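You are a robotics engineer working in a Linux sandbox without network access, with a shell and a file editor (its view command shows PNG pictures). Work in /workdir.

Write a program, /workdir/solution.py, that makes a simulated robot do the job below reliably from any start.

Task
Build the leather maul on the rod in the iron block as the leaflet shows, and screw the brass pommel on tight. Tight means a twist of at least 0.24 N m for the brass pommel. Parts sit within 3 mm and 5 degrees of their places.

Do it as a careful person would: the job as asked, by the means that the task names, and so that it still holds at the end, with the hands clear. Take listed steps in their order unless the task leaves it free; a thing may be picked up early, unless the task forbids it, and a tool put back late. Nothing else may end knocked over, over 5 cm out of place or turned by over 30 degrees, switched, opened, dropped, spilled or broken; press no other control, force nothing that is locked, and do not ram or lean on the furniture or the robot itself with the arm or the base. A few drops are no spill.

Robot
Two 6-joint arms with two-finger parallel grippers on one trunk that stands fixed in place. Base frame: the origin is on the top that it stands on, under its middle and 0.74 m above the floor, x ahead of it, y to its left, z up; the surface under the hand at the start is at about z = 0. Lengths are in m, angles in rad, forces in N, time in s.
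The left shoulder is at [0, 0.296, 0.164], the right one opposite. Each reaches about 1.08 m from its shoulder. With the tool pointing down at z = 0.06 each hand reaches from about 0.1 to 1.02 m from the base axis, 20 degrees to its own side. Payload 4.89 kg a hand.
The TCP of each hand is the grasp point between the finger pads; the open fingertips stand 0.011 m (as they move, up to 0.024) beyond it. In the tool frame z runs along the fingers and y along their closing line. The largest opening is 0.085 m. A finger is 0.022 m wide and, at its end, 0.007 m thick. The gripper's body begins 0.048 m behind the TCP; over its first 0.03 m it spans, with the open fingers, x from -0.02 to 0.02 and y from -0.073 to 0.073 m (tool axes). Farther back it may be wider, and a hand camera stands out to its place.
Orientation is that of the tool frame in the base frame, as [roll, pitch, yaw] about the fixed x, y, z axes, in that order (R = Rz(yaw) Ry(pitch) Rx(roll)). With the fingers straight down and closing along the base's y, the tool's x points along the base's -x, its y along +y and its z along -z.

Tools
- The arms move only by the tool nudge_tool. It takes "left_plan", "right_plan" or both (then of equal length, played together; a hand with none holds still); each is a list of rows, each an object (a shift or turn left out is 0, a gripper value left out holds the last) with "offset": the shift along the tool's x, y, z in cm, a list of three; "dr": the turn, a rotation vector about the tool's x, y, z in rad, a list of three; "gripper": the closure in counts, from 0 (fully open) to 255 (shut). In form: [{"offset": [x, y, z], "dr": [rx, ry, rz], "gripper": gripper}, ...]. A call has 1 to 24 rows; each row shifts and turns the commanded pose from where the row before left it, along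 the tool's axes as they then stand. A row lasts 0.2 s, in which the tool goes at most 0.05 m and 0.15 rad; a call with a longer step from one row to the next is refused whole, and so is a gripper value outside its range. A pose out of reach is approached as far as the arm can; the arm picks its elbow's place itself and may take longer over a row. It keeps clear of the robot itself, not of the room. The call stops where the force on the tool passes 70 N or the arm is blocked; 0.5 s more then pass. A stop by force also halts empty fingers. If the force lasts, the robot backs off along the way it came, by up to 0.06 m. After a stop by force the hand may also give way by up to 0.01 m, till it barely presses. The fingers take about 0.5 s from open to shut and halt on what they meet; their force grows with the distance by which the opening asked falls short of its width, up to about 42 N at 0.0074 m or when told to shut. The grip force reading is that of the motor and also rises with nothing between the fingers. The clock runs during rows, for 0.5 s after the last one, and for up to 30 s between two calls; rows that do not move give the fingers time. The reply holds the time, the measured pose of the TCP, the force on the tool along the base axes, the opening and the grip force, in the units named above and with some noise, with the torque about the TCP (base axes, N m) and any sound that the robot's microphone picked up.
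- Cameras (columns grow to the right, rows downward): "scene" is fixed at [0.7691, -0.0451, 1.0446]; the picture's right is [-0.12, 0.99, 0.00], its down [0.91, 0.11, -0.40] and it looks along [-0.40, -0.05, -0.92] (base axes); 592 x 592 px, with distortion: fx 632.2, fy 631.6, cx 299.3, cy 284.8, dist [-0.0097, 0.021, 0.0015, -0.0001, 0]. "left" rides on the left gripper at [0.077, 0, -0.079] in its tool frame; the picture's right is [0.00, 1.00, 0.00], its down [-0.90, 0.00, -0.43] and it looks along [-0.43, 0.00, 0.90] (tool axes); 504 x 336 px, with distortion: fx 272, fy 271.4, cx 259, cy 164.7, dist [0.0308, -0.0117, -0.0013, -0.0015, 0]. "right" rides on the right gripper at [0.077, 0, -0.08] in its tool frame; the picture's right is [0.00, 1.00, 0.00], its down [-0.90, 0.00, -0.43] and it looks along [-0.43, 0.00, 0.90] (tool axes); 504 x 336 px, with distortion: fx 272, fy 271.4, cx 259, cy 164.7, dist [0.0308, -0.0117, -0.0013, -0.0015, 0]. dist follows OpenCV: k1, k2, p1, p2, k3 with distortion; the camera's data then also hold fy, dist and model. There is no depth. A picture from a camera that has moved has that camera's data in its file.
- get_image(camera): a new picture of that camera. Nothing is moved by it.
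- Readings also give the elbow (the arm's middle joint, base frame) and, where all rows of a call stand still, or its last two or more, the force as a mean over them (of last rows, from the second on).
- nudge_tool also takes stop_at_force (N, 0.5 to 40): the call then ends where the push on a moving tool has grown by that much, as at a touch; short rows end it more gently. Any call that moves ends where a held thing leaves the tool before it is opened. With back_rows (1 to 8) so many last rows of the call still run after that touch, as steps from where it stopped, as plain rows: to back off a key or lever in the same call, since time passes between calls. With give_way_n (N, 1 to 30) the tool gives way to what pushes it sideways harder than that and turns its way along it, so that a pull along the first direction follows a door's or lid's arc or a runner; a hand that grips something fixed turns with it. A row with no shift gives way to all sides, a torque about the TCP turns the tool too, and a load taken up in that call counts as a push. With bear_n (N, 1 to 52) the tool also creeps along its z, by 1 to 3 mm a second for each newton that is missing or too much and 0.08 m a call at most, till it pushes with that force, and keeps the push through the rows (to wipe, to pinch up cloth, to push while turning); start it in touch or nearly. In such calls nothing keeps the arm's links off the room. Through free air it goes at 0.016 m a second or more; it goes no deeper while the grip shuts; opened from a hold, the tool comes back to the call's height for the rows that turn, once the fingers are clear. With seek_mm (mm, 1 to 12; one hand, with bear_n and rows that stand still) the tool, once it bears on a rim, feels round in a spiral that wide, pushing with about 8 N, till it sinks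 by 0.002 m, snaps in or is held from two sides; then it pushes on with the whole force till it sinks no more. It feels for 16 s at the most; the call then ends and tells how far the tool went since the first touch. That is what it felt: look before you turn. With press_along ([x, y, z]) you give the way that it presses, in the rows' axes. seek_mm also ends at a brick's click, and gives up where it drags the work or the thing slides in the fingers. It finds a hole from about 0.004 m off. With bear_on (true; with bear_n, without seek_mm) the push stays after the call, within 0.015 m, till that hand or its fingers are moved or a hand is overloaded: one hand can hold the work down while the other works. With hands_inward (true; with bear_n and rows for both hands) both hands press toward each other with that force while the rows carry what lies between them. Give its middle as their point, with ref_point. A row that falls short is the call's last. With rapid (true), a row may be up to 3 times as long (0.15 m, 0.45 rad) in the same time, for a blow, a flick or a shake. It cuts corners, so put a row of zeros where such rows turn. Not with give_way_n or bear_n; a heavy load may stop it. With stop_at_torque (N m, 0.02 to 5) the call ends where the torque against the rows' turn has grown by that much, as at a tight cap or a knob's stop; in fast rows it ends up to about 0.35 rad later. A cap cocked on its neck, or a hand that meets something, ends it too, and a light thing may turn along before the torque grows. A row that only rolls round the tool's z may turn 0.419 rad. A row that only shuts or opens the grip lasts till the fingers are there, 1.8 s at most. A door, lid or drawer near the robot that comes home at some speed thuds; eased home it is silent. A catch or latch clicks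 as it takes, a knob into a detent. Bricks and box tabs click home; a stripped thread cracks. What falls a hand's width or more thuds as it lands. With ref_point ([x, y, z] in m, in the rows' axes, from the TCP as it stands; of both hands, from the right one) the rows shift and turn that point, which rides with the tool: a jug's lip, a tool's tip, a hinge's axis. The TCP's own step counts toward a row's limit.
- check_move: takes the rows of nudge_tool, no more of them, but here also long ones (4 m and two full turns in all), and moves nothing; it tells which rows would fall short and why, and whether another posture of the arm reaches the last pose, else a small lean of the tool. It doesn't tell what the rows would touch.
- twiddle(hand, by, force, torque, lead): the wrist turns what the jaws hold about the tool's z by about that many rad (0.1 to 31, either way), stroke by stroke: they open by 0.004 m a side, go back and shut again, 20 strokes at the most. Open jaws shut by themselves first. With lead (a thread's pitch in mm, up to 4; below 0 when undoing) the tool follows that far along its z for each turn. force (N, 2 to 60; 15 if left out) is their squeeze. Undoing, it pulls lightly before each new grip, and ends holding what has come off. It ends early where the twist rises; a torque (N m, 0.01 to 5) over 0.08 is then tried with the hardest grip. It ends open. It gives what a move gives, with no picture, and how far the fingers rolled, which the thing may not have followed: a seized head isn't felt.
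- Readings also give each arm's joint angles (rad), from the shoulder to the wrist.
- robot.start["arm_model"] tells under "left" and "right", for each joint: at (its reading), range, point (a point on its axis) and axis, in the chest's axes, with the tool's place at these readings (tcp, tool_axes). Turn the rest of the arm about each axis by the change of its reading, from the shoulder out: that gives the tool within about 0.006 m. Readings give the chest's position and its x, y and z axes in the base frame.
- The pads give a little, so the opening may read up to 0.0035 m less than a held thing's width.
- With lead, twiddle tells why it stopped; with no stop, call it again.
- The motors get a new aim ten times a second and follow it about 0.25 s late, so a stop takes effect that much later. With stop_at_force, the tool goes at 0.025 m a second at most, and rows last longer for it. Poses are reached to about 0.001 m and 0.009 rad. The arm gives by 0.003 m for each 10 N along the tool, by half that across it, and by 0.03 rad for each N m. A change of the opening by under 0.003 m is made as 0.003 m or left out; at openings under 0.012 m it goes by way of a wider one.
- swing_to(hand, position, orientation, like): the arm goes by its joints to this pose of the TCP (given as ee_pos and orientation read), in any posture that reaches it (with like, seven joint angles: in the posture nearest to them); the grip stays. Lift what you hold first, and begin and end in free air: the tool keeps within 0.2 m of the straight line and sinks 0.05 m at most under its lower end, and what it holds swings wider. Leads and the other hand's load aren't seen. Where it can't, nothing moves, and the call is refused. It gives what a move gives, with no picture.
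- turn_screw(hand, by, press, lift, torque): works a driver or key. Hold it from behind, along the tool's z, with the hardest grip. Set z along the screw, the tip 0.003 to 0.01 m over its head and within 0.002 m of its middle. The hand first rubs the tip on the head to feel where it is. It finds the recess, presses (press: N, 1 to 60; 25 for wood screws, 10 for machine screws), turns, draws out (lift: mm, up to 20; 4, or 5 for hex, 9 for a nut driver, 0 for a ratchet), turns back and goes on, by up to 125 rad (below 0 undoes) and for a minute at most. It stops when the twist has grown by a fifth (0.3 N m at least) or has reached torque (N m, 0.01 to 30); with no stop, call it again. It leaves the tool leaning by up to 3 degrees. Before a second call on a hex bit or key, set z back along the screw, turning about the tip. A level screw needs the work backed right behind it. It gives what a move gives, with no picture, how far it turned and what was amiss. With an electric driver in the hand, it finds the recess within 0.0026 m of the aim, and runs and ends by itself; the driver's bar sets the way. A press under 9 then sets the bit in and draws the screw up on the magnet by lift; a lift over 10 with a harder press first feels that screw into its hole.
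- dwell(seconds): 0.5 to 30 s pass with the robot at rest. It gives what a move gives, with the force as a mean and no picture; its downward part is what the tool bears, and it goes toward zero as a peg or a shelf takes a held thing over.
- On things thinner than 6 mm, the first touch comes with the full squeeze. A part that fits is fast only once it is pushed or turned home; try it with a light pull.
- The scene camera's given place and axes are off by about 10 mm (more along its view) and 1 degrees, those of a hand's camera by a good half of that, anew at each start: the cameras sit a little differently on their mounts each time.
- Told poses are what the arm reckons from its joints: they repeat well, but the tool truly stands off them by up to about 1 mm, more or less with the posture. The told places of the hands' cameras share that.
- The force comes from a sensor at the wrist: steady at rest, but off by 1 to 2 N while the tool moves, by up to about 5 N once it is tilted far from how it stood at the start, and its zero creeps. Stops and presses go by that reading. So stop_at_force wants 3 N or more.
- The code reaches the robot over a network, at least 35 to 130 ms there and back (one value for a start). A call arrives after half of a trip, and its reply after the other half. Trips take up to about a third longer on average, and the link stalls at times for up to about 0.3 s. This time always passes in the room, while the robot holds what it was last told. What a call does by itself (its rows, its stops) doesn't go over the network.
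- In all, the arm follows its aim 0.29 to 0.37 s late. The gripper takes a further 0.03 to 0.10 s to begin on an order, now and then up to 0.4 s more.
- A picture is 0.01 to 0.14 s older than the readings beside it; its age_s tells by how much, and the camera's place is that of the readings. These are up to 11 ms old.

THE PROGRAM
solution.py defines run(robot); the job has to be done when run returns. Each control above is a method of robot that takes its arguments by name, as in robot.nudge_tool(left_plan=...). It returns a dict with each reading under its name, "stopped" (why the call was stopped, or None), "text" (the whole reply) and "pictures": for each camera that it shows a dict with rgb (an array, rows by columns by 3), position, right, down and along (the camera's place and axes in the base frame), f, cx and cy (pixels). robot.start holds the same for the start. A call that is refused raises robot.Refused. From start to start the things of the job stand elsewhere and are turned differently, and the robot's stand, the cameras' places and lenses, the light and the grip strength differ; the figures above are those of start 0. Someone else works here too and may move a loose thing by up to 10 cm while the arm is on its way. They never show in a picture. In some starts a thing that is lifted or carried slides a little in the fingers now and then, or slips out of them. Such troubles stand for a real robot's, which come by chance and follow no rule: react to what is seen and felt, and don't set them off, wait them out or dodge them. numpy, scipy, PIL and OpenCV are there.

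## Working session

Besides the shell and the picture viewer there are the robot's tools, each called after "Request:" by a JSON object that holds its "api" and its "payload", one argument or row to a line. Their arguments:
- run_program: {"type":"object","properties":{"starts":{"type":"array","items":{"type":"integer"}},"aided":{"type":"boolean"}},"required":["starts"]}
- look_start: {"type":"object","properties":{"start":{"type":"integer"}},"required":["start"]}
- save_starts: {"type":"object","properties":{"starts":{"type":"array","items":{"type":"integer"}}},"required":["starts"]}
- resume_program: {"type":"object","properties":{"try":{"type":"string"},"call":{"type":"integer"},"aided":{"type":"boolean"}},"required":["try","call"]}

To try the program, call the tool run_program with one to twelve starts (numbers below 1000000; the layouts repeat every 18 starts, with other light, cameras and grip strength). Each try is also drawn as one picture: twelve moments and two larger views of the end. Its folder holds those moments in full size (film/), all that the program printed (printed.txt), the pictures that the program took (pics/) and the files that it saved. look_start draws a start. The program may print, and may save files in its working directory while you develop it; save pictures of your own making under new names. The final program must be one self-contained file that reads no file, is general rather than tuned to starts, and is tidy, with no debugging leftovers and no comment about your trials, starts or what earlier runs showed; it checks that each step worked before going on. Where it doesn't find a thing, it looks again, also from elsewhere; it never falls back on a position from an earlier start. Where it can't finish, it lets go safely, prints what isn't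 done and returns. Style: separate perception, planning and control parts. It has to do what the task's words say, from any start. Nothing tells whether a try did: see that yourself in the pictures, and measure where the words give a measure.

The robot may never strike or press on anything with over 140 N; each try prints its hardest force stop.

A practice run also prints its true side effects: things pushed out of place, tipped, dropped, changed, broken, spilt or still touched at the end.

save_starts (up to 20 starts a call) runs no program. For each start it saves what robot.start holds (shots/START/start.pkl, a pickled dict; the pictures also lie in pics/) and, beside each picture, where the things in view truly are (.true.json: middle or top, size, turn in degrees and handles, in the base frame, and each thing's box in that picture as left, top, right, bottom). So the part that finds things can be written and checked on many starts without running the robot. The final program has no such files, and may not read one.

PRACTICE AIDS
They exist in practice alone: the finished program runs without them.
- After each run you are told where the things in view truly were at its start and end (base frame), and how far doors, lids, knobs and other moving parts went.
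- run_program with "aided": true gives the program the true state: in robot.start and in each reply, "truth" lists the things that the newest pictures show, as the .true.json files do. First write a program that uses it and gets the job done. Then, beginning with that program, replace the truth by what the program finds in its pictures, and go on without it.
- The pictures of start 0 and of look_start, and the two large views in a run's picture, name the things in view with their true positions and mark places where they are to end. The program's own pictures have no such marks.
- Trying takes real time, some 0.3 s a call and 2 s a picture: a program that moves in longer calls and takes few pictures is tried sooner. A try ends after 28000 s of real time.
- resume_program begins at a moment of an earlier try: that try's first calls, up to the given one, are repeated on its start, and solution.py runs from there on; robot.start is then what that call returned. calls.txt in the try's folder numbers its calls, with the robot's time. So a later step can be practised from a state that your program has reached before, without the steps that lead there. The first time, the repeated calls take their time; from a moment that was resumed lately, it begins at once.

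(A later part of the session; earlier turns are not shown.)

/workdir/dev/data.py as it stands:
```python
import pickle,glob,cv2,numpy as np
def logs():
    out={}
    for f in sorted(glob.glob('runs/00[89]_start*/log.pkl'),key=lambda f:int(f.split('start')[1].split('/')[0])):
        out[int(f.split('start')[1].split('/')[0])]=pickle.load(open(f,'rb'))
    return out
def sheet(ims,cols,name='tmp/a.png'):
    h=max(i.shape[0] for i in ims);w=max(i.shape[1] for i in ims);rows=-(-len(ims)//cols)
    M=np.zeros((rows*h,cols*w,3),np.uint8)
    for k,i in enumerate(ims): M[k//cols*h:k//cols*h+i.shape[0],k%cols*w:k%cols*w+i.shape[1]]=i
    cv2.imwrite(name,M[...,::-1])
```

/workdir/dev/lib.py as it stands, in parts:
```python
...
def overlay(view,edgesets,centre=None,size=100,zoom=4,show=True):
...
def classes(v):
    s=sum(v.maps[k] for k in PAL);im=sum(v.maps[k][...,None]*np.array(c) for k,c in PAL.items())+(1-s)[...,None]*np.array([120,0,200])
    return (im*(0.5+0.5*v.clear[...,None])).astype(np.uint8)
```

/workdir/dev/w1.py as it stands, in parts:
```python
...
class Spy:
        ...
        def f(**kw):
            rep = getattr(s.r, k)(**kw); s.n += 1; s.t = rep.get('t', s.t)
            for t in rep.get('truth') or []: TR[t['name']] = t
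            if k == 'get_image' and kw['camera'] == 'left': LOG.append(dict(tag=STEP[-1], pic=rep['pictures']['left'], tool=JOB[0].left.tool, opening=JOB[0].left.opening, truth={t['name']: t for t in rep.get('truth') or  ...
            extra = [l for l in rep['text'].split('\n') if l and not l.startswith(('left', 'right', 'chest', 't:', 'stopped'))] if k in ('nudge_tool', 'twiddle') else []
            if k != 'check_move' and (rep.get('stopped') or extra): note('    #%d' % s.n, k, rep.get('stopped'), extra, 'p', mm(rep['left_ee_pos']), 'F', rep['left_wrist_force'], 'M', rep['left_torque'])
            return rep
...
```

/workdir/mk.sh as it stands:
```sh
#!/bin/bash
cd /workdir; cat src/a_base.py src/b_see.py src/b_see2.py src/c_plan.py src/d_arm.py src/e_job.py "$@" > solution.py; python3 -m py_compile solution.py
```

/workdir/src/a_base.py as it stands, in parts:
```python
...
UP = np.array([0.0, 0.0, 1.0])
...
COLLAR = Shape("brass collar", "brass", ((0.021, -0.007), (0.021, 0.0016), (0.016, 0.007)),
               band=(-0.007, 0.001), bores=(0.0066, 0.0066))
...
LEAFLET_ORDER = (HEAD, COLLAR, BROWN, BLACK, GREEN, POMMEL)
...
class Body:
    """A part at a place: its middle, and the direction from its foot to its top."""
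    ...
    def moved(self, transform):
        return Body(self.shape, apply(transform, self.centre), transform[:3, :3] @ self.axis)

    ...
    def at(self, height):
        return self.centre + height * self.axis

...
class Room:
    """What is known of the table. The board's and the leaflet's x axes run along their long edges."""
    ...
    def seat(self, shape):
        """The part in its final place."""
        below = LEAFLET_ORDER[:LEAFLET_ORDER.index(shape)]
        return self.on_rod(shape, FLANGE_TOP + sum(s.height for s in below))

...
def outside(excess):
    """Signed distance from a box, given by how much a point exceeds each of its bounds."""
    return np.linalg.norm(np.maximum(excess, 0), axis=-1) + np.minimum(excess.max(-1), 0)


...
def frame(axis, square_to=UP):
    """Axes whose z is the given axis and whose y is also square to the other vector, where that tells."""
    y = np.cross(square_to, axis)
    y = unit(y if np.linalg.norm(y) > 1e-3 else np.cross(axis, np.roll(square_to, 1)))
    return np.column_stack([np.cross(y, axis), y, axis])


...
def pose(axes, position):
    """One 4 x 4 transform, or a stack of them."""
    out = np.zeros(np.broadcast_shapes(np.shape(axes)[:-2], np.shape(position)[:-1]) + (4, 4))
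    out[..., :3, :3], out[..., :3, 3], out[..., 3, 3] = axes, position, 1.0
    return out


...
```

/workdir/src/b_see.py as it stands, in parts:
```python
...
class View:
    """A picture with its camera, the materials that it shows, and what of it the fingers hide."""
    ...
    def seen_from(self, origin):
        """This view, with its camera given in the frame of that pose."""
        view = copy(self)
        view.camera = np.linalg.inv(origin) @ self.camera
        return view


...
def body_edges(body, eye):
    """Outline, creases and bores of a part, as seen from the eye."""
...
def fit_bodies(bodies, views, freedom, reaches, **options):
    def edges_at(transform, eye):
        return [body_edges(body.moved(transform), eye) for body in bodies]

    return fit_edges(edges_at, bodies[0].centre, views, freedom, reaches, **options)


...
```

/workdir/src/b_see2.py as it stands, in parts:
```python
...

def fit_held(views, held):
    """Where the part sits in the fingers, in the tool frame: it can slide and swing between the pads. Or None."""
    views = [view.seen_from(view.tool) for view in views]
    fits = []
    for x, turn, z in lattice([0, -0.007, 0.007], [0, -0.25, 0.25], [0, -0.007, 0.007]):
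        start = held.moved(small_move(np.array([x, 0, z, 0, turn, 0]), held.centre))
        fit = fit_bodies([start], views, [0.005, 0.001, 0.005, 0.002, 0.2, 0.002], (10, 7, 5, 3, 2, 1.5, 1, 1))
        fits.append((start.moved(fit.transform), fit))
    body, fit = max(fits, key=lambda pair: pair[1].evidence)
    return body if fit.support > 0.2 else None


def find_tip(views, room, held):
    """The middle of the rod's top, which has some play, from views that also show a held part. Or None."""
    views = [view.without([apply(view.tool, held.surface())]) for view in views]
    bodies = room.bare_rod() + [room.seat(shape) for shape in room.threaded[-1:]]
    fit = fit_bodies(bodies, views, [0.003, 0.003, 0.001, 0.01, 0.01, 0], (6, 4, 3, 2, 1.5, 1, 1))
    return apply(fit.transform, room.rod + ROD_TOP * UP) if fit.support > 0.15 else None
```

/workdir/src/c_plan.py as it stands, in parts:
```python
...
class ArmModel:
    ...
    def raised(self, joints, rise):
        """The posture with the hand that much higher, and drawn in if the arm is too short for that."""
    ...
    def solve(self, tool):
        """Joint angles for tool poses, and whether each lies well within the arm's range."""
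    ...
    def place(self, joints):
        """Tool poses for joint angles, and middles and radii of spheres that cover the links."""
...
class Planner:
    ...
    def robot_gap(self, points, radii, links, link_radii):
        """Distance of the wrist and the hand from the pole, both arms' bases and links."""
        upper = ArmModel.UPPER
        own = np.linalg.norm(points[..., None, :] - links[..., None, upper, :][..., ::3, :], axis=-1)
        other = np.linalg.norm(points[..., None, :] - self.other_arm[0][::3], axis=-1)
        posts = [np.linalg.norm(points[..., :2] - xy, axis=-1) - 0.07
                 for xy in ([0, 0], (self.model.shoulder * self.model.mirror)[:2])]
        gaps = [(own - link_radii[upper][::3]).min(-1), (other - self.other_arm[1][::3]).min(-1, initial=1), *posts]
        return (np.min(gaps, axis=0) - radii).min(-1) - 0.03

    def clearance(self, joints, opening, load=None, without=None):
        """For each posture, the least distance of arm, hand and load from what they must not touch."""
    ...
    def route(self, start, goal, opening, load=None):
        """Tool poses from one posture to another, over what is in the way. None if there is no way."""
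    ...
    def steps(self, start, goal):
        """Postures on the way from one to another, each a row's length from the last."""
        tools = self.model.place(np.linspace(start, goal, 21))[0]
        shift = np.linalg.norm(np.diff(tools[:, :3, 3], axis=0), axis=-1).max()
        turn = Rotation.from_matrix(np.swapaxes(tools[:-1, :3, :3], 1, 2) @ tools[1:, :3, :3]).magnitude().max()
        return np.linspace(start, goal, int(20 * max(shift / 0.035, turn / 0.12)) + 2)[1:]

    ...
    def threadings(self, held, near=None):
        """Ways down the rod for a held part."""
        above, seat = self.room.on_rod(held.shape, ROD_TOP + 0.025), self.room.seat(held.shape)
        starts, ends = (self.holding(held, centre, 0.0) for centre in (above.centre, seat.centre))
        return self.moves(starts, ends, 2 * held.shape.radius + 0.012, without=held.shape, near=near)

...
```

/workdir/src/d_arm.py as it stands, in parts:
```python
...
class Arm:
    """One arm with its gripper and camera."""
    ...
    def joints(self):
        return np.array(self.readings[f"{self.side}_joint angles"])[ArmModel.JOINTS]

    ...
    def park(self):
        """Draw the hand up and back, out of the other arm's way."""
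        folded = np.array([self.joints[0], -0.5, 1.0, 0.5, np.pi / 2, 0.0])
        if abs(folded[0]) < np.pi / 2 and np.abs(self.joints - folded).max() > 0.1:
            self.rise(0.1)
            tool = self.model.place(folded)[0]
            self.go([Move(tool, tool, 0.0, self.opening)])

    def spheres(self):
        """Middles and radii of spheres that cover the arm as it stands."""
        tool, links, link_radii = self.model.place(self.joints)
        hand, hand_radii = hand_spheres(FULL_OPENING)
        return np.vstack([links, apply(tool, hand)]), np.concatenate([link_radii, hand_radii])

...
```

```bash
cd /workdir && cut -c1-260 runs/010_start10/detail.txt | head -150
```

```text
#0 t0 survey
  !! survey no clear way for the right arm
#1 t2 get_clear
#3 t4 survey
  !! survey no clear way for the right arm
#4 t6 get_clear
#6 t9 survey
  rod err [-1.3 -0.2] mount [4.6 1.  0.4] {'maul head': [-0.8, 0.7, -0.6], 'brass collar': [-0.8, 0.5, 0.5], 'brown grip': [-1.1, 0.1, 0.1], 'black grip': [-1.0, 0.2, -1.0], 'green grip': [-0.8, 0.3, -0.3], 'brass pommel': [-0.2, 0.9, -0.9]}
#34 t50 put_on maul head
#34 t50 locate maul head
  at [ 480.9 -295.7   44.3] err [-1.1  0.3  0.3] tilt 0 0
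#40 t80 pick left  
  SHOWS maul head col 0.90 sup 0.51 [0.6 0.2 0.1]
#47 t92 thread
#49 t96 sight
  SIGHT maul head prior err [-0.8  0.4  2.1] fit err [0.1 0.1 0.6] lean -40.3 -> -39.1 true tilt 1 tip-rod [  0.5  -0.5 232.2] tip err [-0.8 -0.7] rod tilt 0
#55 t101 enter 
#62 t123 check_seat maul head
  SHOWS maul head col 0.90 sup 0.60 [ 0.8 -0.   1. ]
#65 t125 put_on brass collar
#65 t125 locate brass collar
  at [357.3  11.2  16.5] err [-0.7  0.2  0.5] tilt 0 0
#71 t134 pick left  
  SHOWS brass collar col 0.86 sup 0.58 [ 0.1 -0.1 -0.3]
#78 t147 set_down left 
    #81 nudge_tool stopped in row 19 (left hand): the force on the tool changed by as much as was asked; the commanded pose now lies on the row's line, as far along as the tool got [] p [386.5  39.4  35.7] F [-2.6, 1.3, -2.5] M [-0.07, 0.13, 0.07]
#83 t156 put_on brass collar
#83 t156 locate brass collar
  at [380.5  40.3  16.1] err [-1.5  0.3  0.1] tilt 0 0
#89 t163 pick left  
  SHOWS brass collar col 0.86 sup 0.58 [0.4 0.  0.2]
#96 t177 set_down left 
    #99 nudge_tool stopped in row 20 (left hand): the force on the tool changed by as much as was asked; the commanded pose now lies on the row's line, as far along as the tool got [] p [386.9  38.7  35.1] F [-2.3, 0.7, -1.8] M [-0.02, 0.08, 0.04]
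#101 t187 put_on brass collar
#101 t187 locate brass collar
  at [380.3  40.1  16.3] err [-0.7  0.1  0.3] tilt 0 0
#107 t194 pick left  
  SHOWS brass collar col 0.86 sup 0.60 [-0.1 -0.3  0. ]
#114 t208 set_down left 
    #117 nudge_tool stopped in row 19 (left hand): the force on the tool changed by as much as was asked; the commanded pose now lies on the row's line, as far along as the tool got [] p [385.7  39.   35.1] F [-2.4, 1.1, -2.1] M [-0.07, 0.08, 0.06]
#119 t217 put_on brass collar
#119 t217 locate brass collar
  at [380.1  40.5  16. ] err [-0.9  0.5 -0. ] tilt 0 0
#125 t224 pick left  
  SHOWS brass collar col 0.87 sup 0.58 [ 0.4 -0.4  0.3]
#132 t236 thread
  !! thread no clear way for the left arm
  !! put_on no clear way for the left arm
#132 t236 get_clear
#132 t236 set_down left 
    #135 nudge_tool stopped in row 19 (left hand): the force on the tool changed by as much as was asked; the commanded pose now lies on the row's line, as far along as the tool got [] p [386.1  38.2  32.9] F [-2.0, 1.0, -3.5] M [-0.06, 0.02, 0.04]
#139 t249 put_on brass collar
#139 t249 search brass collar
#139 t249 check_seat brass collar
  SHOWS brass collar col 0.00 sup 0.12 [-2.4  0.2 -2.8]
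#164 t296 locate brass collar
  at [380.7  39.1  16. ] err [-1.3  0.1  0. ] tilt 0 0
#170 t323 pick left  
  SHOWS brass collar col 0.85 sup 0.56 [0.2 0.  0.2]
#177 t336 thread
  !! thread no clear way for the left arm
  !! put_on no clear way for the left arm
#177 t336 get_clear
#177 t336 set_down left 
    #180 nudge_tool stopped in row 19 (left hand): the force on the tool changed by as much as was asked; the commanded pose now lies on the row's line, as far along as the tool got [] p [402.   17.2  34.4] F [0.0, 0.7, 1.2] M [-0.05, -0.01, -0.08]
#184 t349 put_on brass collar
#184 t349 search brass collar
#184 t349 check_seat brass collar
  SHOWS brass collar col 0.00 sup 0.11 [ 0.9 -1.9 -2.9]
#209 t391 locate brass collar
  at [405.3  12.   16. ] err [-61.7  67.    0. ] tilt 0 0
#215 t416 pick left  
  SHOWS brass collar col 0.02 sup 0.07 [ 0.7 -0.5 -0.5]
  !! pick the brass collar has moved
  !! put_on the brass collar has moved
#219 t420 get_clear
#221 t423 put_on brass collar
#221 t423 search brass collar
#221 t423 check_seat brass collar
  SHOWS brass collar col 0.00 sup 0.12 [-0.8  0.5 -2.2]
#246 t467 locate brass collar
  at [466.9 -55.6  15.7] err [-0.1 -0.6 -0.3] tilt 0 0
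#252 t495 pick left  
  SHOWS brass collar col 0.83 sup 0.59 [-0.7  0.2  0.6]
#259 t510 thread
#261 t514 sight
  SIGHT brass collar prior err [-0.8  0.4 -1. ] fit err [-0.7  0.1 -1.4] lean -39.8 -> -43.2 true tilt 0 tip-rod [  0.1  -0.4 231.2] tip err [-1.1 -0.6] rod tilt 0
#267 t519 enter 
#273 t536 check_seat brass collar
  SHOWS brass collar col 0.74 sup 0.58 [ 0.1 -0.2 -0.6]
#276 t538 put_on brown grip
#276 t538 locate brown grip
  at [266.5  95.4  16.2] err [-0.5 -0.6  0.2] tilt 0 0
#283 t549 pick left  
  SHOWS brown grip col 0.89 sup 0.54 [-0.6  0.2 -0.4]
#290 t560 thread
#292 t564 sight
  SIGHT brown grip prior err [-0.4 -0.7  0.6] fit err [-7.7  2.2 -1.4] lean -39.9 -> -32.8 true tilt 1 tip-rod [  0.5  -0.4 232.2] tip err [-0.7 -0.6] rod tilt 0
#298 t569 enter 
    #300 nudge_tool stopped in row 7 (left hand): the force on the tool changed by as much as was asked; the commanded pose now lies on the row's line, as far along as the tool got [] p [ 422.9 -142.1  262.5] F [-1.4, 0.8, -2.3] M [-0.06, 0.04, 0.01]
    #303 nudge_tool stopped in row 7 (left hand): the force on the tool changed by as much as was asked; the commanded pose now lies on the row's line, as far along as the tool got [] p [ 425.4 -143.   262.7] F [-1.5, 0.6, -2.7] M [-0.02, 0.04, -0.01]
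    #306 nudge_tool stopped in row 8 (left hand): the force on the tool changed by as much as was asked; the commanded pose now lies on the row's line, as far along as the tool got [] p [ 419.1 -141.7  262.3] F [-1.1, 0.8, -2.1] M [-0.04, 0.06, 0.01]
    #309 nudge_tool stopped in row 7 (left hand): the force on the tool changed by as much as was asked; the commanded pose now lies on the row's line, as far along as the tool got [] p [ 424.  -145.   262.7] F [-1.4, 1.0, -1.6] M [-0.06, 0.02, 0.03]
    #312 nudge_tool stopped in row 7 (left hand): the force on the tool changed by as much as was asked; the commanded pose now lies on the row's line, as far along as the tool got [] p [ 419.7 -144.4  262.3] F [-1.5, 0.5, -2.6] M [-0.02, 0.08, -0.02]
    #315 nudge_tool stopped in row 7 (left hand): the force on the tool changed by as much as was asked; the commanded pose now lies on the row's line, as far along as the tool got [] p [ 422.2 -139.1  262. ] F [-1.4, 0.7, -2.1] M [-0.07, 0.02, 0.02]
    #318 nudge_tool stopped in row 8 (left hand): the force on the tool changed by as much as was asked; the commanded pose now lies on the row's line, as far along as the tool got [] p [ 425.5 -139.7  262. ] F [-0.9, 0.8, -2.0] M [-0.04, 0.06, 0.02]
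  !! thread the brown grip does not find the rod
  !! put_on the brown grip does not find the rod
#319 t602 get_clear
#319 t602 set_down left 
    #322 nudge_tool stopped in row 20 (left hand): the force on the tool changed by as much as was asked; the commanded pose now lies on the row's line, as far along as the tool got [] p [418.9   8.7  39.9] F [-0.9, 0.7, -1.6] M [-0.09, 0.02, 0.06]
#326 t616 put_on brown grip
#326 t616 search brown grip
#326 t616 check_seat brown grip
  SHOWS brown grip col 0.00 sup 0.16 [1.3 0.5 2. ]
#350 t655 locate brown grip
  at [416.    9.3  25. ] err [-1.   0.3 -0. ] tilt 0 0
#356 t674 pick left  
  SHOWS brown grip col 0.72 sup 0.55 [ 0.2 -0.5 -0.2]
#363 t686 thread
    #365 nudge_tool stopped in row 5 (left hand): the held thing left the tool; the commanded pose is now the measured one ['heard: thud'] p [413.6   9.1 241.7] F [1.5, -0.1, 1.5] M [0.1, 0.21, -0.1]
  !! thread stopped in row 5 (left hand): the held thing left the tool; the commanded pose is now the measured one
  !! put_on stopped in row 5 (left hand): the held thing left the tool; the commanded pose is now the measured one
#365 t687 get_clear
#367 t690 put_on brown grip
#367 t690 search brown grip
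#367 t690 check_seat brown grip
  SHOWS brown grip col 0.00 sup 0.15 [-1.6  1.8  2. ]
#391 t734 locate brown grip
  at [425.5   1.4  24.8] err [-0.5 -0.6 -0.2] tilt 0 0
#397 t755 pick left  
  SHOWS brown grip col 0.73 sup 0.55 [-0.  -0.3  0.3]
#404 t766 thread
#406 t770 sight
  SIGHT brown grip prior err [-0.8 -0.5 -0.6] fit err [  7.6 -10.7  -4.7] lean -40.0 -> -35.0 true tilt 0 tip-rod [ -0.2  -0.1 231.7] tip err [-1.5 -0.3] rod tilt 0
#412 t774 enter 
    #414 nudge_tool stopped in row 9 (left hand): the force on the tool changed by as much as was asked; the commanded pose now lies on the row's line, as far along as the tool got [] p [ 397.4 -123.4  261.7] F [0.7, 0.5, 1.4] M [0.0, 0.11, -0.1]
    #417 nudge_tool stopped in row 9 (left hand): the force on the tool changed by as much as was asked; the commanded pose now lies on the row's line, as far along as the tool got [] p [ 395.8 -121.1  261.5] F [0.8, 0.4, 1.4] M [0.03, 0.13, -0.09]
    #418 nudge_tool stopped in row 4 (left hand): the force on the tool changed by as much as was asked; the commanded pose now lies on the row's line, as far along as the tool got [] p [ 395.5 -121.1  260.8] F [0.7, 0.8, 1.1] M [-0.02, 0.1, -0.13]
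    #419 nudge_tool None ['heard: thud'] p [ 395.6 -121.1  260.8] F [0.9, 0.3, 0.5] M [-0.03, 0.11, -0.12]
#420 t788 check_seat brown grip
  SHOWS brown grip col 0.00 sup 0.14 [-1.2  1.5  1. ]
  !! put_on the brown grip is not in its place on the rod
#423 t791 get_clear
#425 t794 put_on brown grip
#425 t794 search brown grip
#425 t794 check_seat brown grip
  SHOWS brown grip col 0.00 sup 0.14 [-1.1  1.3  0.9]
#449 t833 locate brown grip
  at [171.2 183.7  16.1] err [-10.8  18.7  -5.9] tilt 0 156
```

```bash
cd /workdir && cat >> dev/lib.py <<'E'
SH={s.name:s for s in LEAFLET_ORDER};NM=dict(zip(LEAFLET_ORDER,names))
def load(run):
    import glob
    return pickle.load(open(glob.glob(f'runs/{run}*/log.pkl')[0],'rb'))
def vw(l): return View(l['pic'],l['light'],l['mount'],l['tool'],l['opening'])
def held_of(l): return Body(SH[l['held'][0]],l['held'][1],l['held'][2])
def room_l(l): return Room(*l['room'],threaded=list(LEAFLET_ORDER[:l['threaded']]))
def groups(L,tag,n):
    out=[];cur=[]
    for l in L:
        cur=cur+[l] if l['tag']==tag else []
        if len(cur)==n: out.append(cur);cur=[]
    return out
E
cat > tmp/t6.py <<'E'
exec(open('dev/lib.py').read())
L=load('010');ims=[]
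for g in groups(L,'sight',3):
    V=[vw(l) for l in g];h=held_of(g[0]);f=fit_held(V,h);v=V[2].seen_from(V[2].tool)
    f0=fit_bodies([h],[x.seen_from(x.tool) for x in V],[.001]*3+[.002,.02,.002],(2,1.5,1,1))
    print(h.shape.name,h.centre,f.centre,f.axis,f0.support,f0.evidence,h.moved(f0.transform).centre)
    if len(ims)<12: ims+=[overlay(v,[body_edges(b,v.eye)],h.centre,170,2) for b in(h,f)]+[cv2.resize(classes(v)[140:310,174:344],None,fx=2,fy=2)] if h.shape is not COLLAR else []
sheet(ims,6)
E
python3 tmp/t6.py
```

```text
maul head [0.0066 0.     0.0143] [ 0.0082 -0.0001  0.0148] [-0.6304 -0.     -0.7763] 0.16755991874401763 -9.212983076698993 [ 0.0074 -0.      0.0139]
brass collar [ 0.0082 -0.      0.0184] [ 0.0082 -0.      0.019 ] [-0.6849  0.0001 -0.7286] 0.3580757072627522 29.876308672660144 [0.0077 0.0004 0.018 ]
brown grip [0.0026 0.     0.0141] [-0.0022 -0.0003  0.0207] [-0.5417  0.0002 -0.8406] 0.44529429806354753 23.548252614100562 [0.0023 0.0001 0.014 ]
brown grip [0.0031 0.     0.0137] [-0.0044 -0.0001  0.0254] [-0.5737  0.0001 -0.8191] 0.3607732504113777 16.23809829154914 [0.0023 0.0001 0.014 ]
brown grip [ 0.0022 -0.      0.0133] [-0.0059 -0.0004  0.0238] [-0.5502  0.     -0.8351] 0.6284141806222088 34.701548630398904 [0.0007 0.     0.0147]
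brown grip [0.0026 0.     0.0131] [-0.0048 -0.0004  0.0248] [-0.5723 -0.0001 -0.82  ] 0.3102331195921568 10.802845720031371 [0.0025 0.0007 0.0128]
brown grip [ 0.001  -0.      0.0144] [-0.0008  0.0006  0.0171] [-0.6871 -0.0003 -0.7265] 0.26116667922326725 5.505001130094047 [0.0005 0.0012 0.0147]
black grip [ 0.0029 -0.      0.0129] [-0.004  -0.0006  0.023 ] [-0.5472  0.0002 -0.837 ] 0.43556279012161725 20.965088320823934 [ 0.0023 -0.0002  0.0133]
black grip [ 0.0023 -0.      0.0127] [-0.0027 -0.0006  0.0188] [-0.5504 -0.     -0.8349] 0.45011492928563124 24.011033211420596 [0.0018 0.0001 0.0122]
black grip [0.0025 0.     0.014 ] [-0.0009 -0.      0.015 ] [-0.6112  0.0001 -0.7915] 0.14155158376097265 -5.727944791424683 [0.0024 0.0002 0.0137]
green grip [-0.0024 -0.      0.0186] [-0.0064 -0.0001  0.0261] [-0.9142  0.0001 -0.4052] 0.514924415939739 22.674557947661206 [-0.0028 -0.      0.0191]
brass pommel [0.0036 0.     0.0143] [0.0039 0.0003 0.0156] [-0.6999  0.0001 -0.7142] 0.28543716813060027 7.7747822998846265 [0.0039 0.0003 0.014 ]
```

View /workdir/tmp/a.png

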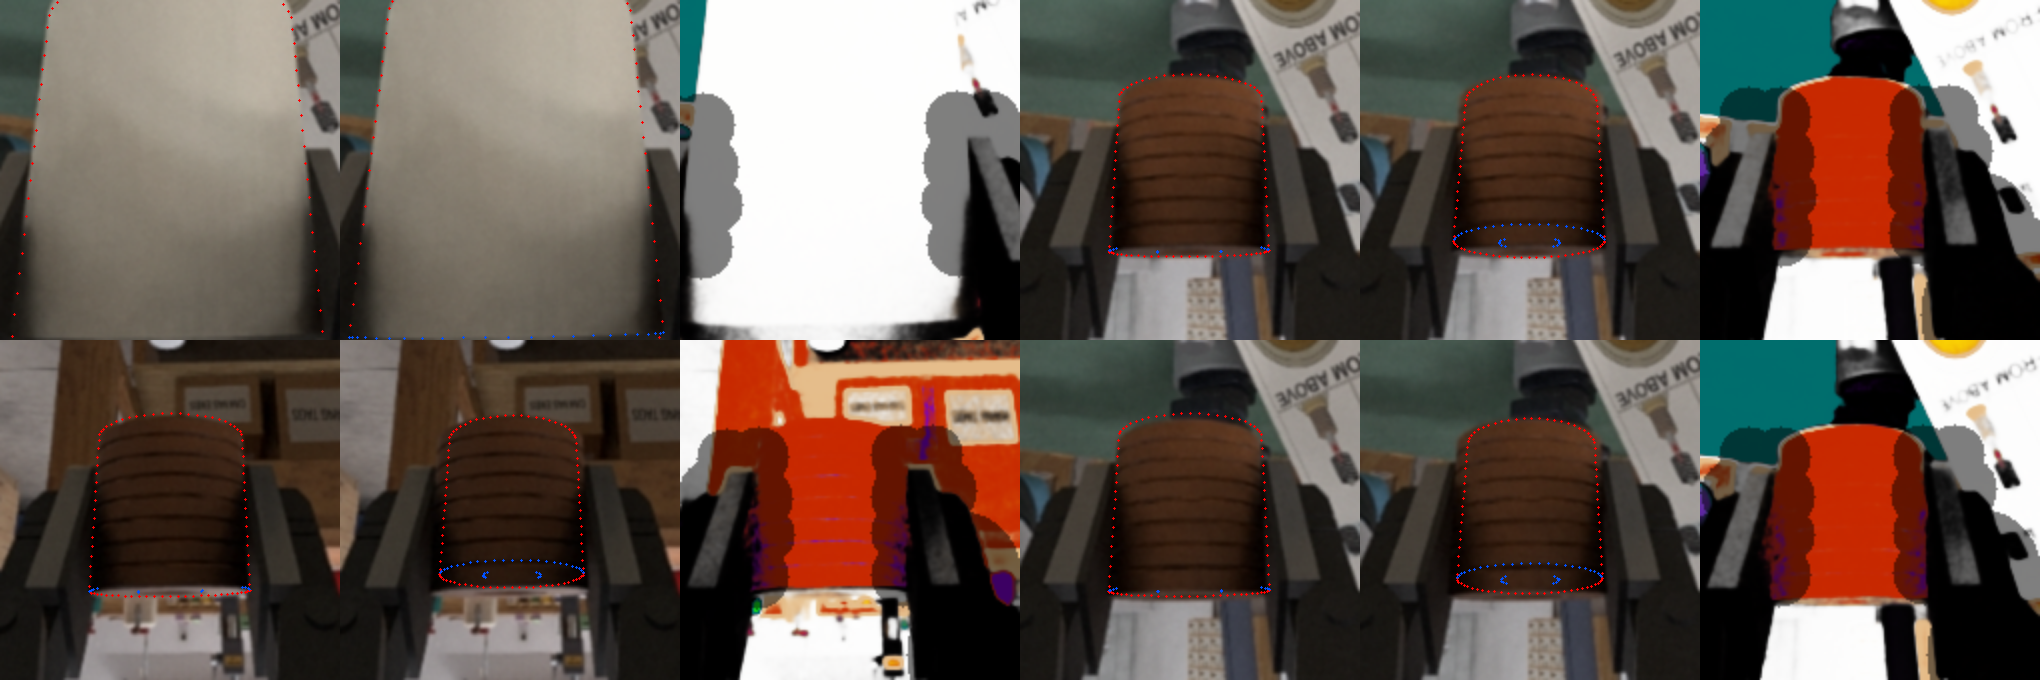

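```bash
cd /workdir && grep -E "SIGHT|  at |!! (thread|pick|set)|twiddle|heard" runs/010_start10/detail.txt | cut -c1-230 | tail -32; tail -8 runs/010_start10/detail.txt | cut -c1-400
```

```text
  !! thread the brown grip does not find the rod
  at [416.    9.3  25. ] err [-1.   0.3 -0. ] tilt 0 0
    #365 nudge_tool stopped in row 5 (left hand): the held thing left the tool; the commanded pose is now the measured one ['heard: thud'] p [413.6   9.1 241.7] F [1.5, -0.1, 1.5] M [0.1, 0.21, -0.1]
  !! thread stopped in row 5 (left hand): the held thing left the tool; the commanded pose is now the measured one
  at [425.5   1.4  24.8] err [-0.5 -0.6 -0.2] tilt 0 0
  SIGHT brown grip prior err [-0.8 -0.5 -0.6] fit err [  7.6 -10.7  -4.7] lean -40.0 -> -35.0 true tilt 0 tip-rod [ -0.2  -0.1 231.7] tip err [-1.5 -0.3] rod tilt 0
    #419 nudge_tool None ['heard: thud'] p [ 395.6 -121.1  260.8] F [0.9, 0.3, 0.5] M [-0.03, 0.11, -0.12]
  at [171.2 183.7  16.1] err [-10.8  18.7  -5.9] tilt 0 156
  SIGHT brown grip prior err [-0.5 -0.8 -0.4] fit err [-12.4   4.   -3.3] lean -39.8 -> -33.4 true tilt 180 tip-rod [  0.5  -0.2 232.2] tip err [-0.7 -0.4] rod tilt 0
  !! thread the brown grip does not find the rod
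  at [419.1   8.4  25. ] err [-0.9  0.4  0. ] tilt 0 180
  SIGHT brown grip prior err [-0.8 -0.5  0.2] fit err [  7.4 -10.9  -4. ] lean -40.0 -> -34.9 true tilt 180 tip-rod [ -0.5   0.5 232. ] tip err [-1.8  0.3] rod tilt 0
    #550 nudge_tool None ['heard: thud, thud'] p [ 397.9 -122.1  260.6] F [0.4, -0.1, 0.5] M [0.02, 0.06, -0.04]
  at [165.1 268.5  15.9] err [-0.9 -0.5  0.9] tilt 90 90
  SIGHT brown grip prior err [-1.6  0.2 -0.1] fit err [ 0.8 -1.8 -1. ] lean -40.3 -> -43.4 true tilt 0 tip-rod [ -0.2   0.  231.5] tip err [-1.4 -0.2] rod tilt 0
  at [ 629.9 -128.8   15.5] err [-1.1 -0.8 -0.5] tilt 0 0
  SIGHT black grip prior err [-1.1 -0.4 -0. ] fit err [ 7.5 -8.5 -3.4] lean -39.8 -> -33.2 true tilt 0 tip-rod [ -0.5  -0.1 231.6] tip err [-1.8 -0.3] rod tilt 0
  !! thread the black grip does not find the rod
  at [394.   19.1  24.7] err [-1.   0.1 -0.3] tilt 0 0
  SIGHT black grip prior err [-0.6 -0.6 -0.4] fit err [-7.7  2.6 -1.8] lean -40.1 -> -33.4 true tilt 0 tip-rod [  0.5  -0.4 232.2] tip err [-0.7 -0.6] rod tilt 0
  !! thread the black grip does not find the rod
  at [414.7  11.   24.5] err [-1.3  0.  -0.5] tilt 0 0
  SIGHT black grip prior err [-0.6 -0.4 -1.9] fit err [-3.7  0.8 -0.5] lean -40.1 -> -37.7 true tilt 0 tip-rod [  0.5  -0.4 232.3] tip err [-0.8 -0.6] rod tilt 0
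  at [ 278.2 -128.7   24.9] err [-0.8  0.3 -0.1] tilt 0 0
    #811 nudge_tool stopped in row 5 (left hand): the held thing left the tool; the commanded pose is now the measured one ['heard: thud'] p [ 278.9 -127.   232.5] F [-0.5, 0.4, -0.4] M [-0.08, -0.1, -0.02]
  !! thread stopped in row 5 (left hand): the held thing left the tool; the commanded pose is now the measured one
  at [ 308.6 -119.6   23.6] err [-1.4  0.4 -0.4] tilt 90 90
  SIGHT green grip prior err [-0.5 -0.8 -0.7] fit err [ 5.8 -6.2 -2.4] lean -50.0 -> -66.1 true tilt 179 tip-rod [ -0.5  -0.1 231.8] tip err [-1.7 -0.3] rod tilt 0
  at [ 624.6 -234.9   21.5] err [-1.4  0.1 -0.5] tilt 0 0
  SIGHT brass pommel prior err [-0.5 -0.   0.2] fit err [ 0.2 -0.3 -1. ] lean -39.9 -> -44.4 true tilt 0 tip-rod [ -0.4   0.2 232. ] tip err [-1.7 -0. ] rod tilt 0
    #906 twiddle None ['fingers rolled: 18.326', 'strokes: 7'] p [ 410.7 -136.8  248.4] F [0.0, 0.0, -0.2] M [-0.03, 0.04, 0.01]
    #907 twiddle the twist at the wrist rose to the torque asked for ['fingers rolled: 7.243', 'strokes: 5'] p [ 410.3 -137.2  247.1] F [-0.3, -0.1, -0.6] M [0.0, -0.03, -0.01]
  SIGHT brass pommel prior err [-0.5 -0.   0.2] fit err [ 0.2 -0.3 -1. ] lean -39.9 -> -44.4 true tilt 0 tip-rod [ -0.4   0.2 232. ] tip err [-1.7 -0. ] rod tilt 0
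#894 t1613 enter 
#898 t1621 check_seat brass pommel
  SHOWS brass pommel col 0.89 sup 0.60 [ 0.4 -0.9  0.4]
#901 t1624 tighten
    #906 twiddle None ['fingers rolled: 18.326', 'strokes: 7'] p [ 410.7 -136.8  248.4] F [0.0, 0.0, -0.2] M [-0.03, 0.04, 0.01]
    #907 twiddle the twist at the wrist rose to the torque asked for ['fingers rolled: 7.243', 'strokes: 5'] p [ 410.3 -137.2  247.1] F [-0.3, -0.1, -0.6] M [0.0, -0.03, -0.01]
  SHOWS brass pommel col 0.89 sup 0.58 [-1.1  1.4  0.7]
```

```bash
cd /workdir && sed -n 1,12p runs/010_start10/calls.txt | cut -c1-200; cat > tmp/t7.py <<'E'
exec(open('dev/lib.py').read()+open('src/d_arm.py').read())
class Rb: pass
for i in range(18):
    r=Rb();r.start=pickle.load(open(f'shots/{i}/start.pkl','rb'));room=Room();L,R=Arm(r,'left',room),Arm(r,'right',room)
    R.planner.other_arm=L.spheres();q=R.model.raised(R.joints,.1);g=np.array([q[0],-.5,1,.5,np.pi/2,0])
    p=R.planner.steps(q,g);c=R.planner.clearance(p,.085)
    print(i,np.round(c[::max(1,len(c)//8)],3),R.planner.route(q,g,.085) is not None,R.model.solve(R.model.place(g)[0]))
E
python3 tmp/t7.py
```

```text
1 1.9 s nudge_tool
2 2.8 s nudge_tool
3 4.4 s nudge_tool
4 6.3 s nudge_tool
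5 7.2 s nudge_tool
6 8.8 s nudge_tool
7 10.7 s nudge_tool
8 10.7 s check_move
9 13.0 s nudge_tool
10 13.0 s get_image
11 13.7 s check_move
12 16.3 s nudge_tool
0 [-0.052 -0.079 -0.106 -0.129 -0.127] False (array([ 0.054 , -0.5   ,  1.    ,  0.5   ,  1.5708, -0.    ]), np.False_)
1 [ 0.092  0.067  0.041  0.014 -0.014 -0.042 -0.071 -0.101 -0.128 -0.127] True (array([-0.159 , -0.5   ,  1.    ,  0.5   ,  1.5708,  0.    ]), np.False_)
2 [ 0.003 -0.016 -0.037 -0.059 -0.083 -0.107 -0.13  -0.127] False (array([ 0.166 , -0.5   ,  1.    ,  0.5   ,  1.5708,  0.    ]), np.False_)
3 [-0.012 -0.032 -0.054 -0.078 -0.104 -0.128 -0.127] True (array([ 0.133 , -0.5   ,  1.    ,  0.5   ,  1.5708, -0.    ]), np.False_)
4 [-0.077 -0.091 -0.106 -0.122 -0.133 -0.127] False (array([-0.058 , -0.5   ,  1.    ,  0.5   ,  1.5708,  0.    ]), np.False_)
5 [-0.015 -0.031 -0.048 -0.068 -0.089 -0.111 -0.131 -0.127] False (array([ 0.112 , -0.5   ,  1.    ,  0.5   ,  1.5708,  0.    ]), np.False_)
6 [-0.047 -0.061 -0.078 -0.096 -0.115 -0.132 -0.127] False (array([ 0.033 , -0.5   ,  1.    ,  0.5   ,  1.5708,  0.    ]), np.False_)
7 [ 0.006  0.004 -0.001 -0.007 -0.015 -0.025 -0.037 -0.05  -0.065 -0.082 -0.1   -0.118 -0.133 -0.127] False (array([ 0.248 , -0.5   ,  1.    ,  0.5   ,  1.5708,  0.    ]), np.False_)
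8 [ 0.055  0.032  0.008 -0.017 -0.044 -0.072 -0.1   -0.127 -0.127] True (array([ 0.01  , -0.5   ,  1.    ,  0.5   ,  1.5708, -0.    ]), np.False_)
9 [ 0.037  0.017 -0.004 -0.027 -0.051 -0.077 -0.104 -0.128 -0.127] True (array([-0.363 , -0.5   ,  1.    ,  0.5   ,  1.5708,  0.    ]), np.False_)
10 [-0.045 -0.061 -0.078 -0.096 -0.116 -0.132 -0.127] False (array([ 0.037 , -0.5   ,  1.    ,  0.5   ,  1.5708, -0.    ]), np.False_)
11 [ 0.069  0.049  0.027  0.004 -0.021 -0.047 -0.074 -0.102 -0.128 -0.127] True (array([ 0.042 , -0.5   ,  1.    ,  0.5   ,  1.5708,  0.    ]), np.False_)
12 [ 0.009  0.023  0.019  0.013 -0.005 -0.016 -0.029 -0.057 -0.086 -0.114] True (array([-3.9392, -0.5   ,  1.    ,  0.5   ,  1.5708, -0.    ]), np.False_)
13 [ 0.012 -0.013 -0.04  -0.069 -0.098 -0.126 -0.127] True (array([-0.094 , -0.5   ,  1.    ,  0.5   ,  1.5708, -0.    ]), np.False_)
14 [ 0.009  0.021  0.016  0.017 -0.002 -0.013 -0.021 -0.047 -0.074 -0.102 -0.127] True (array([-3.8542, -0.5   ,  1.    ,  0.5   ,  1.5708, -0.    ]), np.False_)
15 [-0.032 -0.049 -0.068 -0.089 -0.111 -0.131 -0.127] False (array([ 0.075 , -0.5   ,  1.    ,  0.5   ,  1.5708, -0.    ]), np.False_)
16 [ 0.082  0.054  0.026 -0.004 -0.034 -0.065 -0.097 -0.126 -0.127] True (array([ 0.251 , -0.5   ,  1.    ,  0.5   ,  1.5708,  0.    ]), np.False_)
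17 [ 0.003 -0.016 -0.037 -0.059 -0.083 -0.107 -0.13  -0.127] False (array([ 0.164 , -0.5   ,  1.    ,  0.5   ,  1.5708, -0.    ]), np.False_)
```

```bash
cd /workdir && python3 - <<'E'
s=open('src/c_plan.py').read()
s=s.replace('''        posts = [np.linalg.norm(points[..., :2] - xy, axis=-1) - 0.07
                 for xy in ([0, 0], (self.model.shoulder * self.model.mirror)[:2])]
''','''        posts = [outside(np.stack([np.linalg.norm(points[..., :2] - xy, axis=-1) - 0.07, points[..., 2] - top], -1))
                 for xy, top in (([0, 0], 2.0), ((self.model.shoulder * self.model.mirror)[:2], 0.25))]
''')
s=s.replace("for centre in (above.centre, seat.centre))","for centre in (above.centre, seat.at(0.004)))")
open('src/c_plan.py','w').write(s)
s=open('src/d_arm.py').read()
s=s.replace("[self.joints[0], -0.5, 1.0, 0.5, np.pi / 2, 0.0]","[self.joints[0], -0.45, 1.1, 0.65, np.pi / 2, 0.0]")
open('src/d_arm.py','w').write(s)
s=open('src/b_see2.py').read()
a=s.index("def fit_held(");b=s.index("def find_tip(")
s=s[:a]+'''def fit_held(views, held):
    """Where the part sits in the fingers, in the tool frame, given that it may have slid along its axis."""
    place = pose(frame(held.axis), held.centre)
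    views = [view.seen_from(view.tool @ place) for view in views]
    for view in views:
        view.clear = np.ones_like(view.clear)
    fits = []
    for slide in (0.0, -0.005, 0.005, -0.01, 0.01):
        start = Body(held.shape, slide * UP, UP)
        fit = fit_bodies([start], views, [0, 0, 0.005, 0, 0, 0], (6, 4, 2, 1))
        fits.append((start.moved(place @ fit.transform), fit))
    return max(fits, key=lambda pair: pair[1].evidence)[0]


'''+s[b:]
open('src/b_see2.py','w').write(s)
E
sed -i 's/q\[0\],-.5,1,.5,/q[0],-.45,1.1,.65,/' tmp/t7.py; python3 tmp/t7.py | cut -c1-120 | grep -c True; ./mk.sh dev/w1.py
```

```text
18
```

Request:
{"api": "run_program", "payload": {
  "starts": [0,1,2,3],
  "aided": true
}}

```text
start 0: the program ran to its end; ended at 572 s after 262 calls; force stops 0; side effects: none; picture: runs/011_start0/film.png
truly, at the start (base frame, m): maul head middle [0.532, -0.333, 0.044], turned -63.0 degrees; brass collar middle [0.414, -0.061, 0.016], turned 164.0 degrees; brown leather grip middle [0.373, 0.026, 0.02], turned -14.0 degrees; black leather grip middle [0.721, -0.258, 0.025], turned 141.0 degrees; green leather grip middle [0.341, -0.151, 0.025], turned -56.0 degrees; brass pommel middle [0.668, -0.16, 0.022], turned 11.0 degrees; maul rod middle [0.511, -0.186, 0.125], turned 138.0 degrees; iron block middle [0.511, -0.186, 0.023], turned 138.0 degrees; maul board middle [0.518, -0.178, 0.005], turned 138.0 degrees; maul leaflet middle [0.23, -0.272, 0.133], turned 135.0 degrees
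truly, at the end (base frame, m): maul head middle [0.511, -0.186, 0.075], turned -65.0 degrees; brass collar middle [0.511, -0.186, 0.117], turned 156.0 degrees; brown leather grip middle [0.511, -0.186, 0.14], turned 130.0 degrees; black leather grip middle [0.511, -0.186, 0.172], turned 175.0 degrees; green leather grip middle [0.511, -0.186, 0.204], turned -47.0 degrees; brass pommel middle [0.511, -0.186, 0.232], turned 8.0 degrees; iron block middle [0.511, -0.186, 0.023], turned 138.0 degrees; maul board middle [0.518, -0.178, 0.005], turned 138.0 degrees; maul leaflet middle [0.23, -0.272, 0.133], turned 135.0 degrees
Setback: stopped in row 5 (left hand): the held thing left the tool; the commanded pose is now the measured one
tight True calls 262 t 572.0

start 1: the program ran to its end; ended at 1256 s after 576 calls; force stops 0; side effects: none; picture: runs/011_start1/film.png
truly, at the start (base frame, m): maul head middle [0.513, -0.379, 0.044], turned -25.0 degrees; brass collar middle [0.37, -0.032, 0.016], turned -153.0 degrees; brown leather grip middle [0.398, 0.031, 0.015], turned 30.0 degrees; black leather grip middle [0.644, -0.225, 0.025], turned -66.0 degrees; green leather grip middle [0.56, -0.075, 0.025], turned 80.0 degrees; brass pommel middle [0.765, -0.361, 0.013], turned 12.0 degrees; maul rod middle [0.506, -0.211, 0.125], turned 128.0 degrees; maul leaflet middle [0.23, -0.286, 0.133], turned 120.0 degrees; iron block middle [0.506, -0.211, 0.023], turned 128.0 degrees
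truly, at the end (base frame, m): maul head middle [0.506, -0.21, 0.075], turned -14.0 degrees; brass collar middle [0.506, -0.21, 0.117], turned 93.0 degrees; brown leather grip middle [0.506, -0.211, 0.14], turned 151.0 degrees; black leather grip middle [0.506, -0.21, 0.172], turned -66.0 degrees; green leather grip middle [0.506, -0.21, 0.204], turned 68.0 degrees; brass pommel middle [0.506, -0.21, 0.232], turned 0.0 degrees; iron block middle [0.506, -0.21, 0.023], turned 128.0 degrees; maul board middle [0.514, -0.204, 0.005], turned 128.0 degrees; maul leaflet middle [0.23, -0.286, 0.133], turned 120.0 degrees
Setback: stopped in row 4 (left hand): the held thing left the tool; the commanded pose is now the measured one
Setback: the brown grip has moved
Setback: the brown grip has moved
Setback: the brown grip has moved
Setback: the brown grip has moved
Setback: the brown grip has moved
Setback: the brown grip has moved
tight True calls 576 t 1256.2

start 2: the program ran to its end; ended at 720 s after 323 calls; force stops 0; side effects: none; picture: runs/011_start2/film.png
truly, at the start (base frame, m): maul head middle [0.53, -0.437, 0.027], turned -46.0 degrees; brass collar middle [0.339, 0.016, 0.007], turned 147.0 degrees; brown leather grip middle [0.405, -0.046, 0.025], turned -41.0 degrees; black leather grip middle [0.689, -0.191, 0.025], turned -45.0 degrees; green leather grip middle [0.602, -0.049, 0.015], turned -38.0 degrees; brass pommel middle [0.719, -0.279, 0.022], turned -95.0 degrees; maul leaflet middle [0.268, -0.323, 0.133], turned 138.0 degrees; maul rod middle [0.512, -0.186, 0.125], turned 137.0 degrees; iron block middle [0.512, -0.186, 0.023], turned 137.0 degrees; maul board middle [0.519, -0.178, 0.005], turned 137.0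 degrees
truly, at the end (base frame, m): maul head middle [0.513, -0.185, 0.075], turned -171.0 degrees; brass collar middle [0.512, -0.185, 0.117], turned -17.0 degrees; brown leather grip middle [0.512, -0.185, 0.14], turned -41.0 degrees; black leather grip middle [0.512, -0.185, 0.172], turned -22.0 degrees; green leather grip middle [0.512, -0.186, 0.204], turned 68.0 degrees; brass pommel middle [0.512, -0.186, 0.232], turned -96.0 degrees; iron block middle [0.512, -0.186, 0.023], turned 137.0 degrees; maul board middle [0.519, -0.178, 0.005], turned 137.0 degrees; maul leaflet middle [0.268, -0.323, 0.133], turned 138.0 degrees
Setback: the maul head has moved
Setback: stopped in row 10 (left hand): the held thing left the tool; the commanded pose is now the measured one
tight True calls 323 t 720.1

start 3: the program ran to its end; ended at 483 s after 218 calls; force stops 0; side effects: none; picture: runs/011_start3/film.png
truly, at the start (base frame, m): maul head middle [0.506, -0.375, 0.044], turned -29.0 degrees; brass collar middle [0.396, -0.081, 0.016], turned -24.0 degrees; brown leather grip middle [0.356, -0.017, 0.025], turned -48.0 degrees; black leather grip middle [0.673, -0.218, 0.025], turned -100.0 degrees; green leather grip middle [0.463, 0.009, 0.025], turned -65.0 degrees; brass pommel middle [0.584, -0.218, 0.022], turned 92.0 degrees; maul leaflet middle [0.226, -0.284, 0.133], turned 128.0 degrees; maul rod middle [0.474, -0.179, 0.125], turned 128.0 degrees; iron block middle [0.474, -0.179, 0.023], turned 128.0 degrees; maul board middle [0.482, -0.173, 0.005], turned 128.0 degrees
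truly, at the end (base frame, m): maul head middle [0.475, -0.179, 0.075], turned -15.0 degrees; brass collar middle [0.474, -0.179, 0.117], turned -24.0 degrees; brown leather grip middle [0.474, -0.179, 0.14], turned -58.0 degrees; black leather grip middle [0.474, -0.179, 0.172], turned -137.0 degrees; green leather grip middle [0.474, -0.179, 0.204], turned -44.0 degrees; brass pommel middle [0.474, -0.179, 0.232], turned 70.0 degrees; maul rod middle [0.474, -0.179, 0.125], turned 128.0 degrees; iron block middle [0.474, -0.179, 0.023], turned 128.0 degrees; maul board middle [0.482, -0.173, 0.005], turned 128.0 degrees; maul leaflet middle [0.226, -0.284, 0.133], turned 128.0 degrees
tight True calls 218 t 483.4
```

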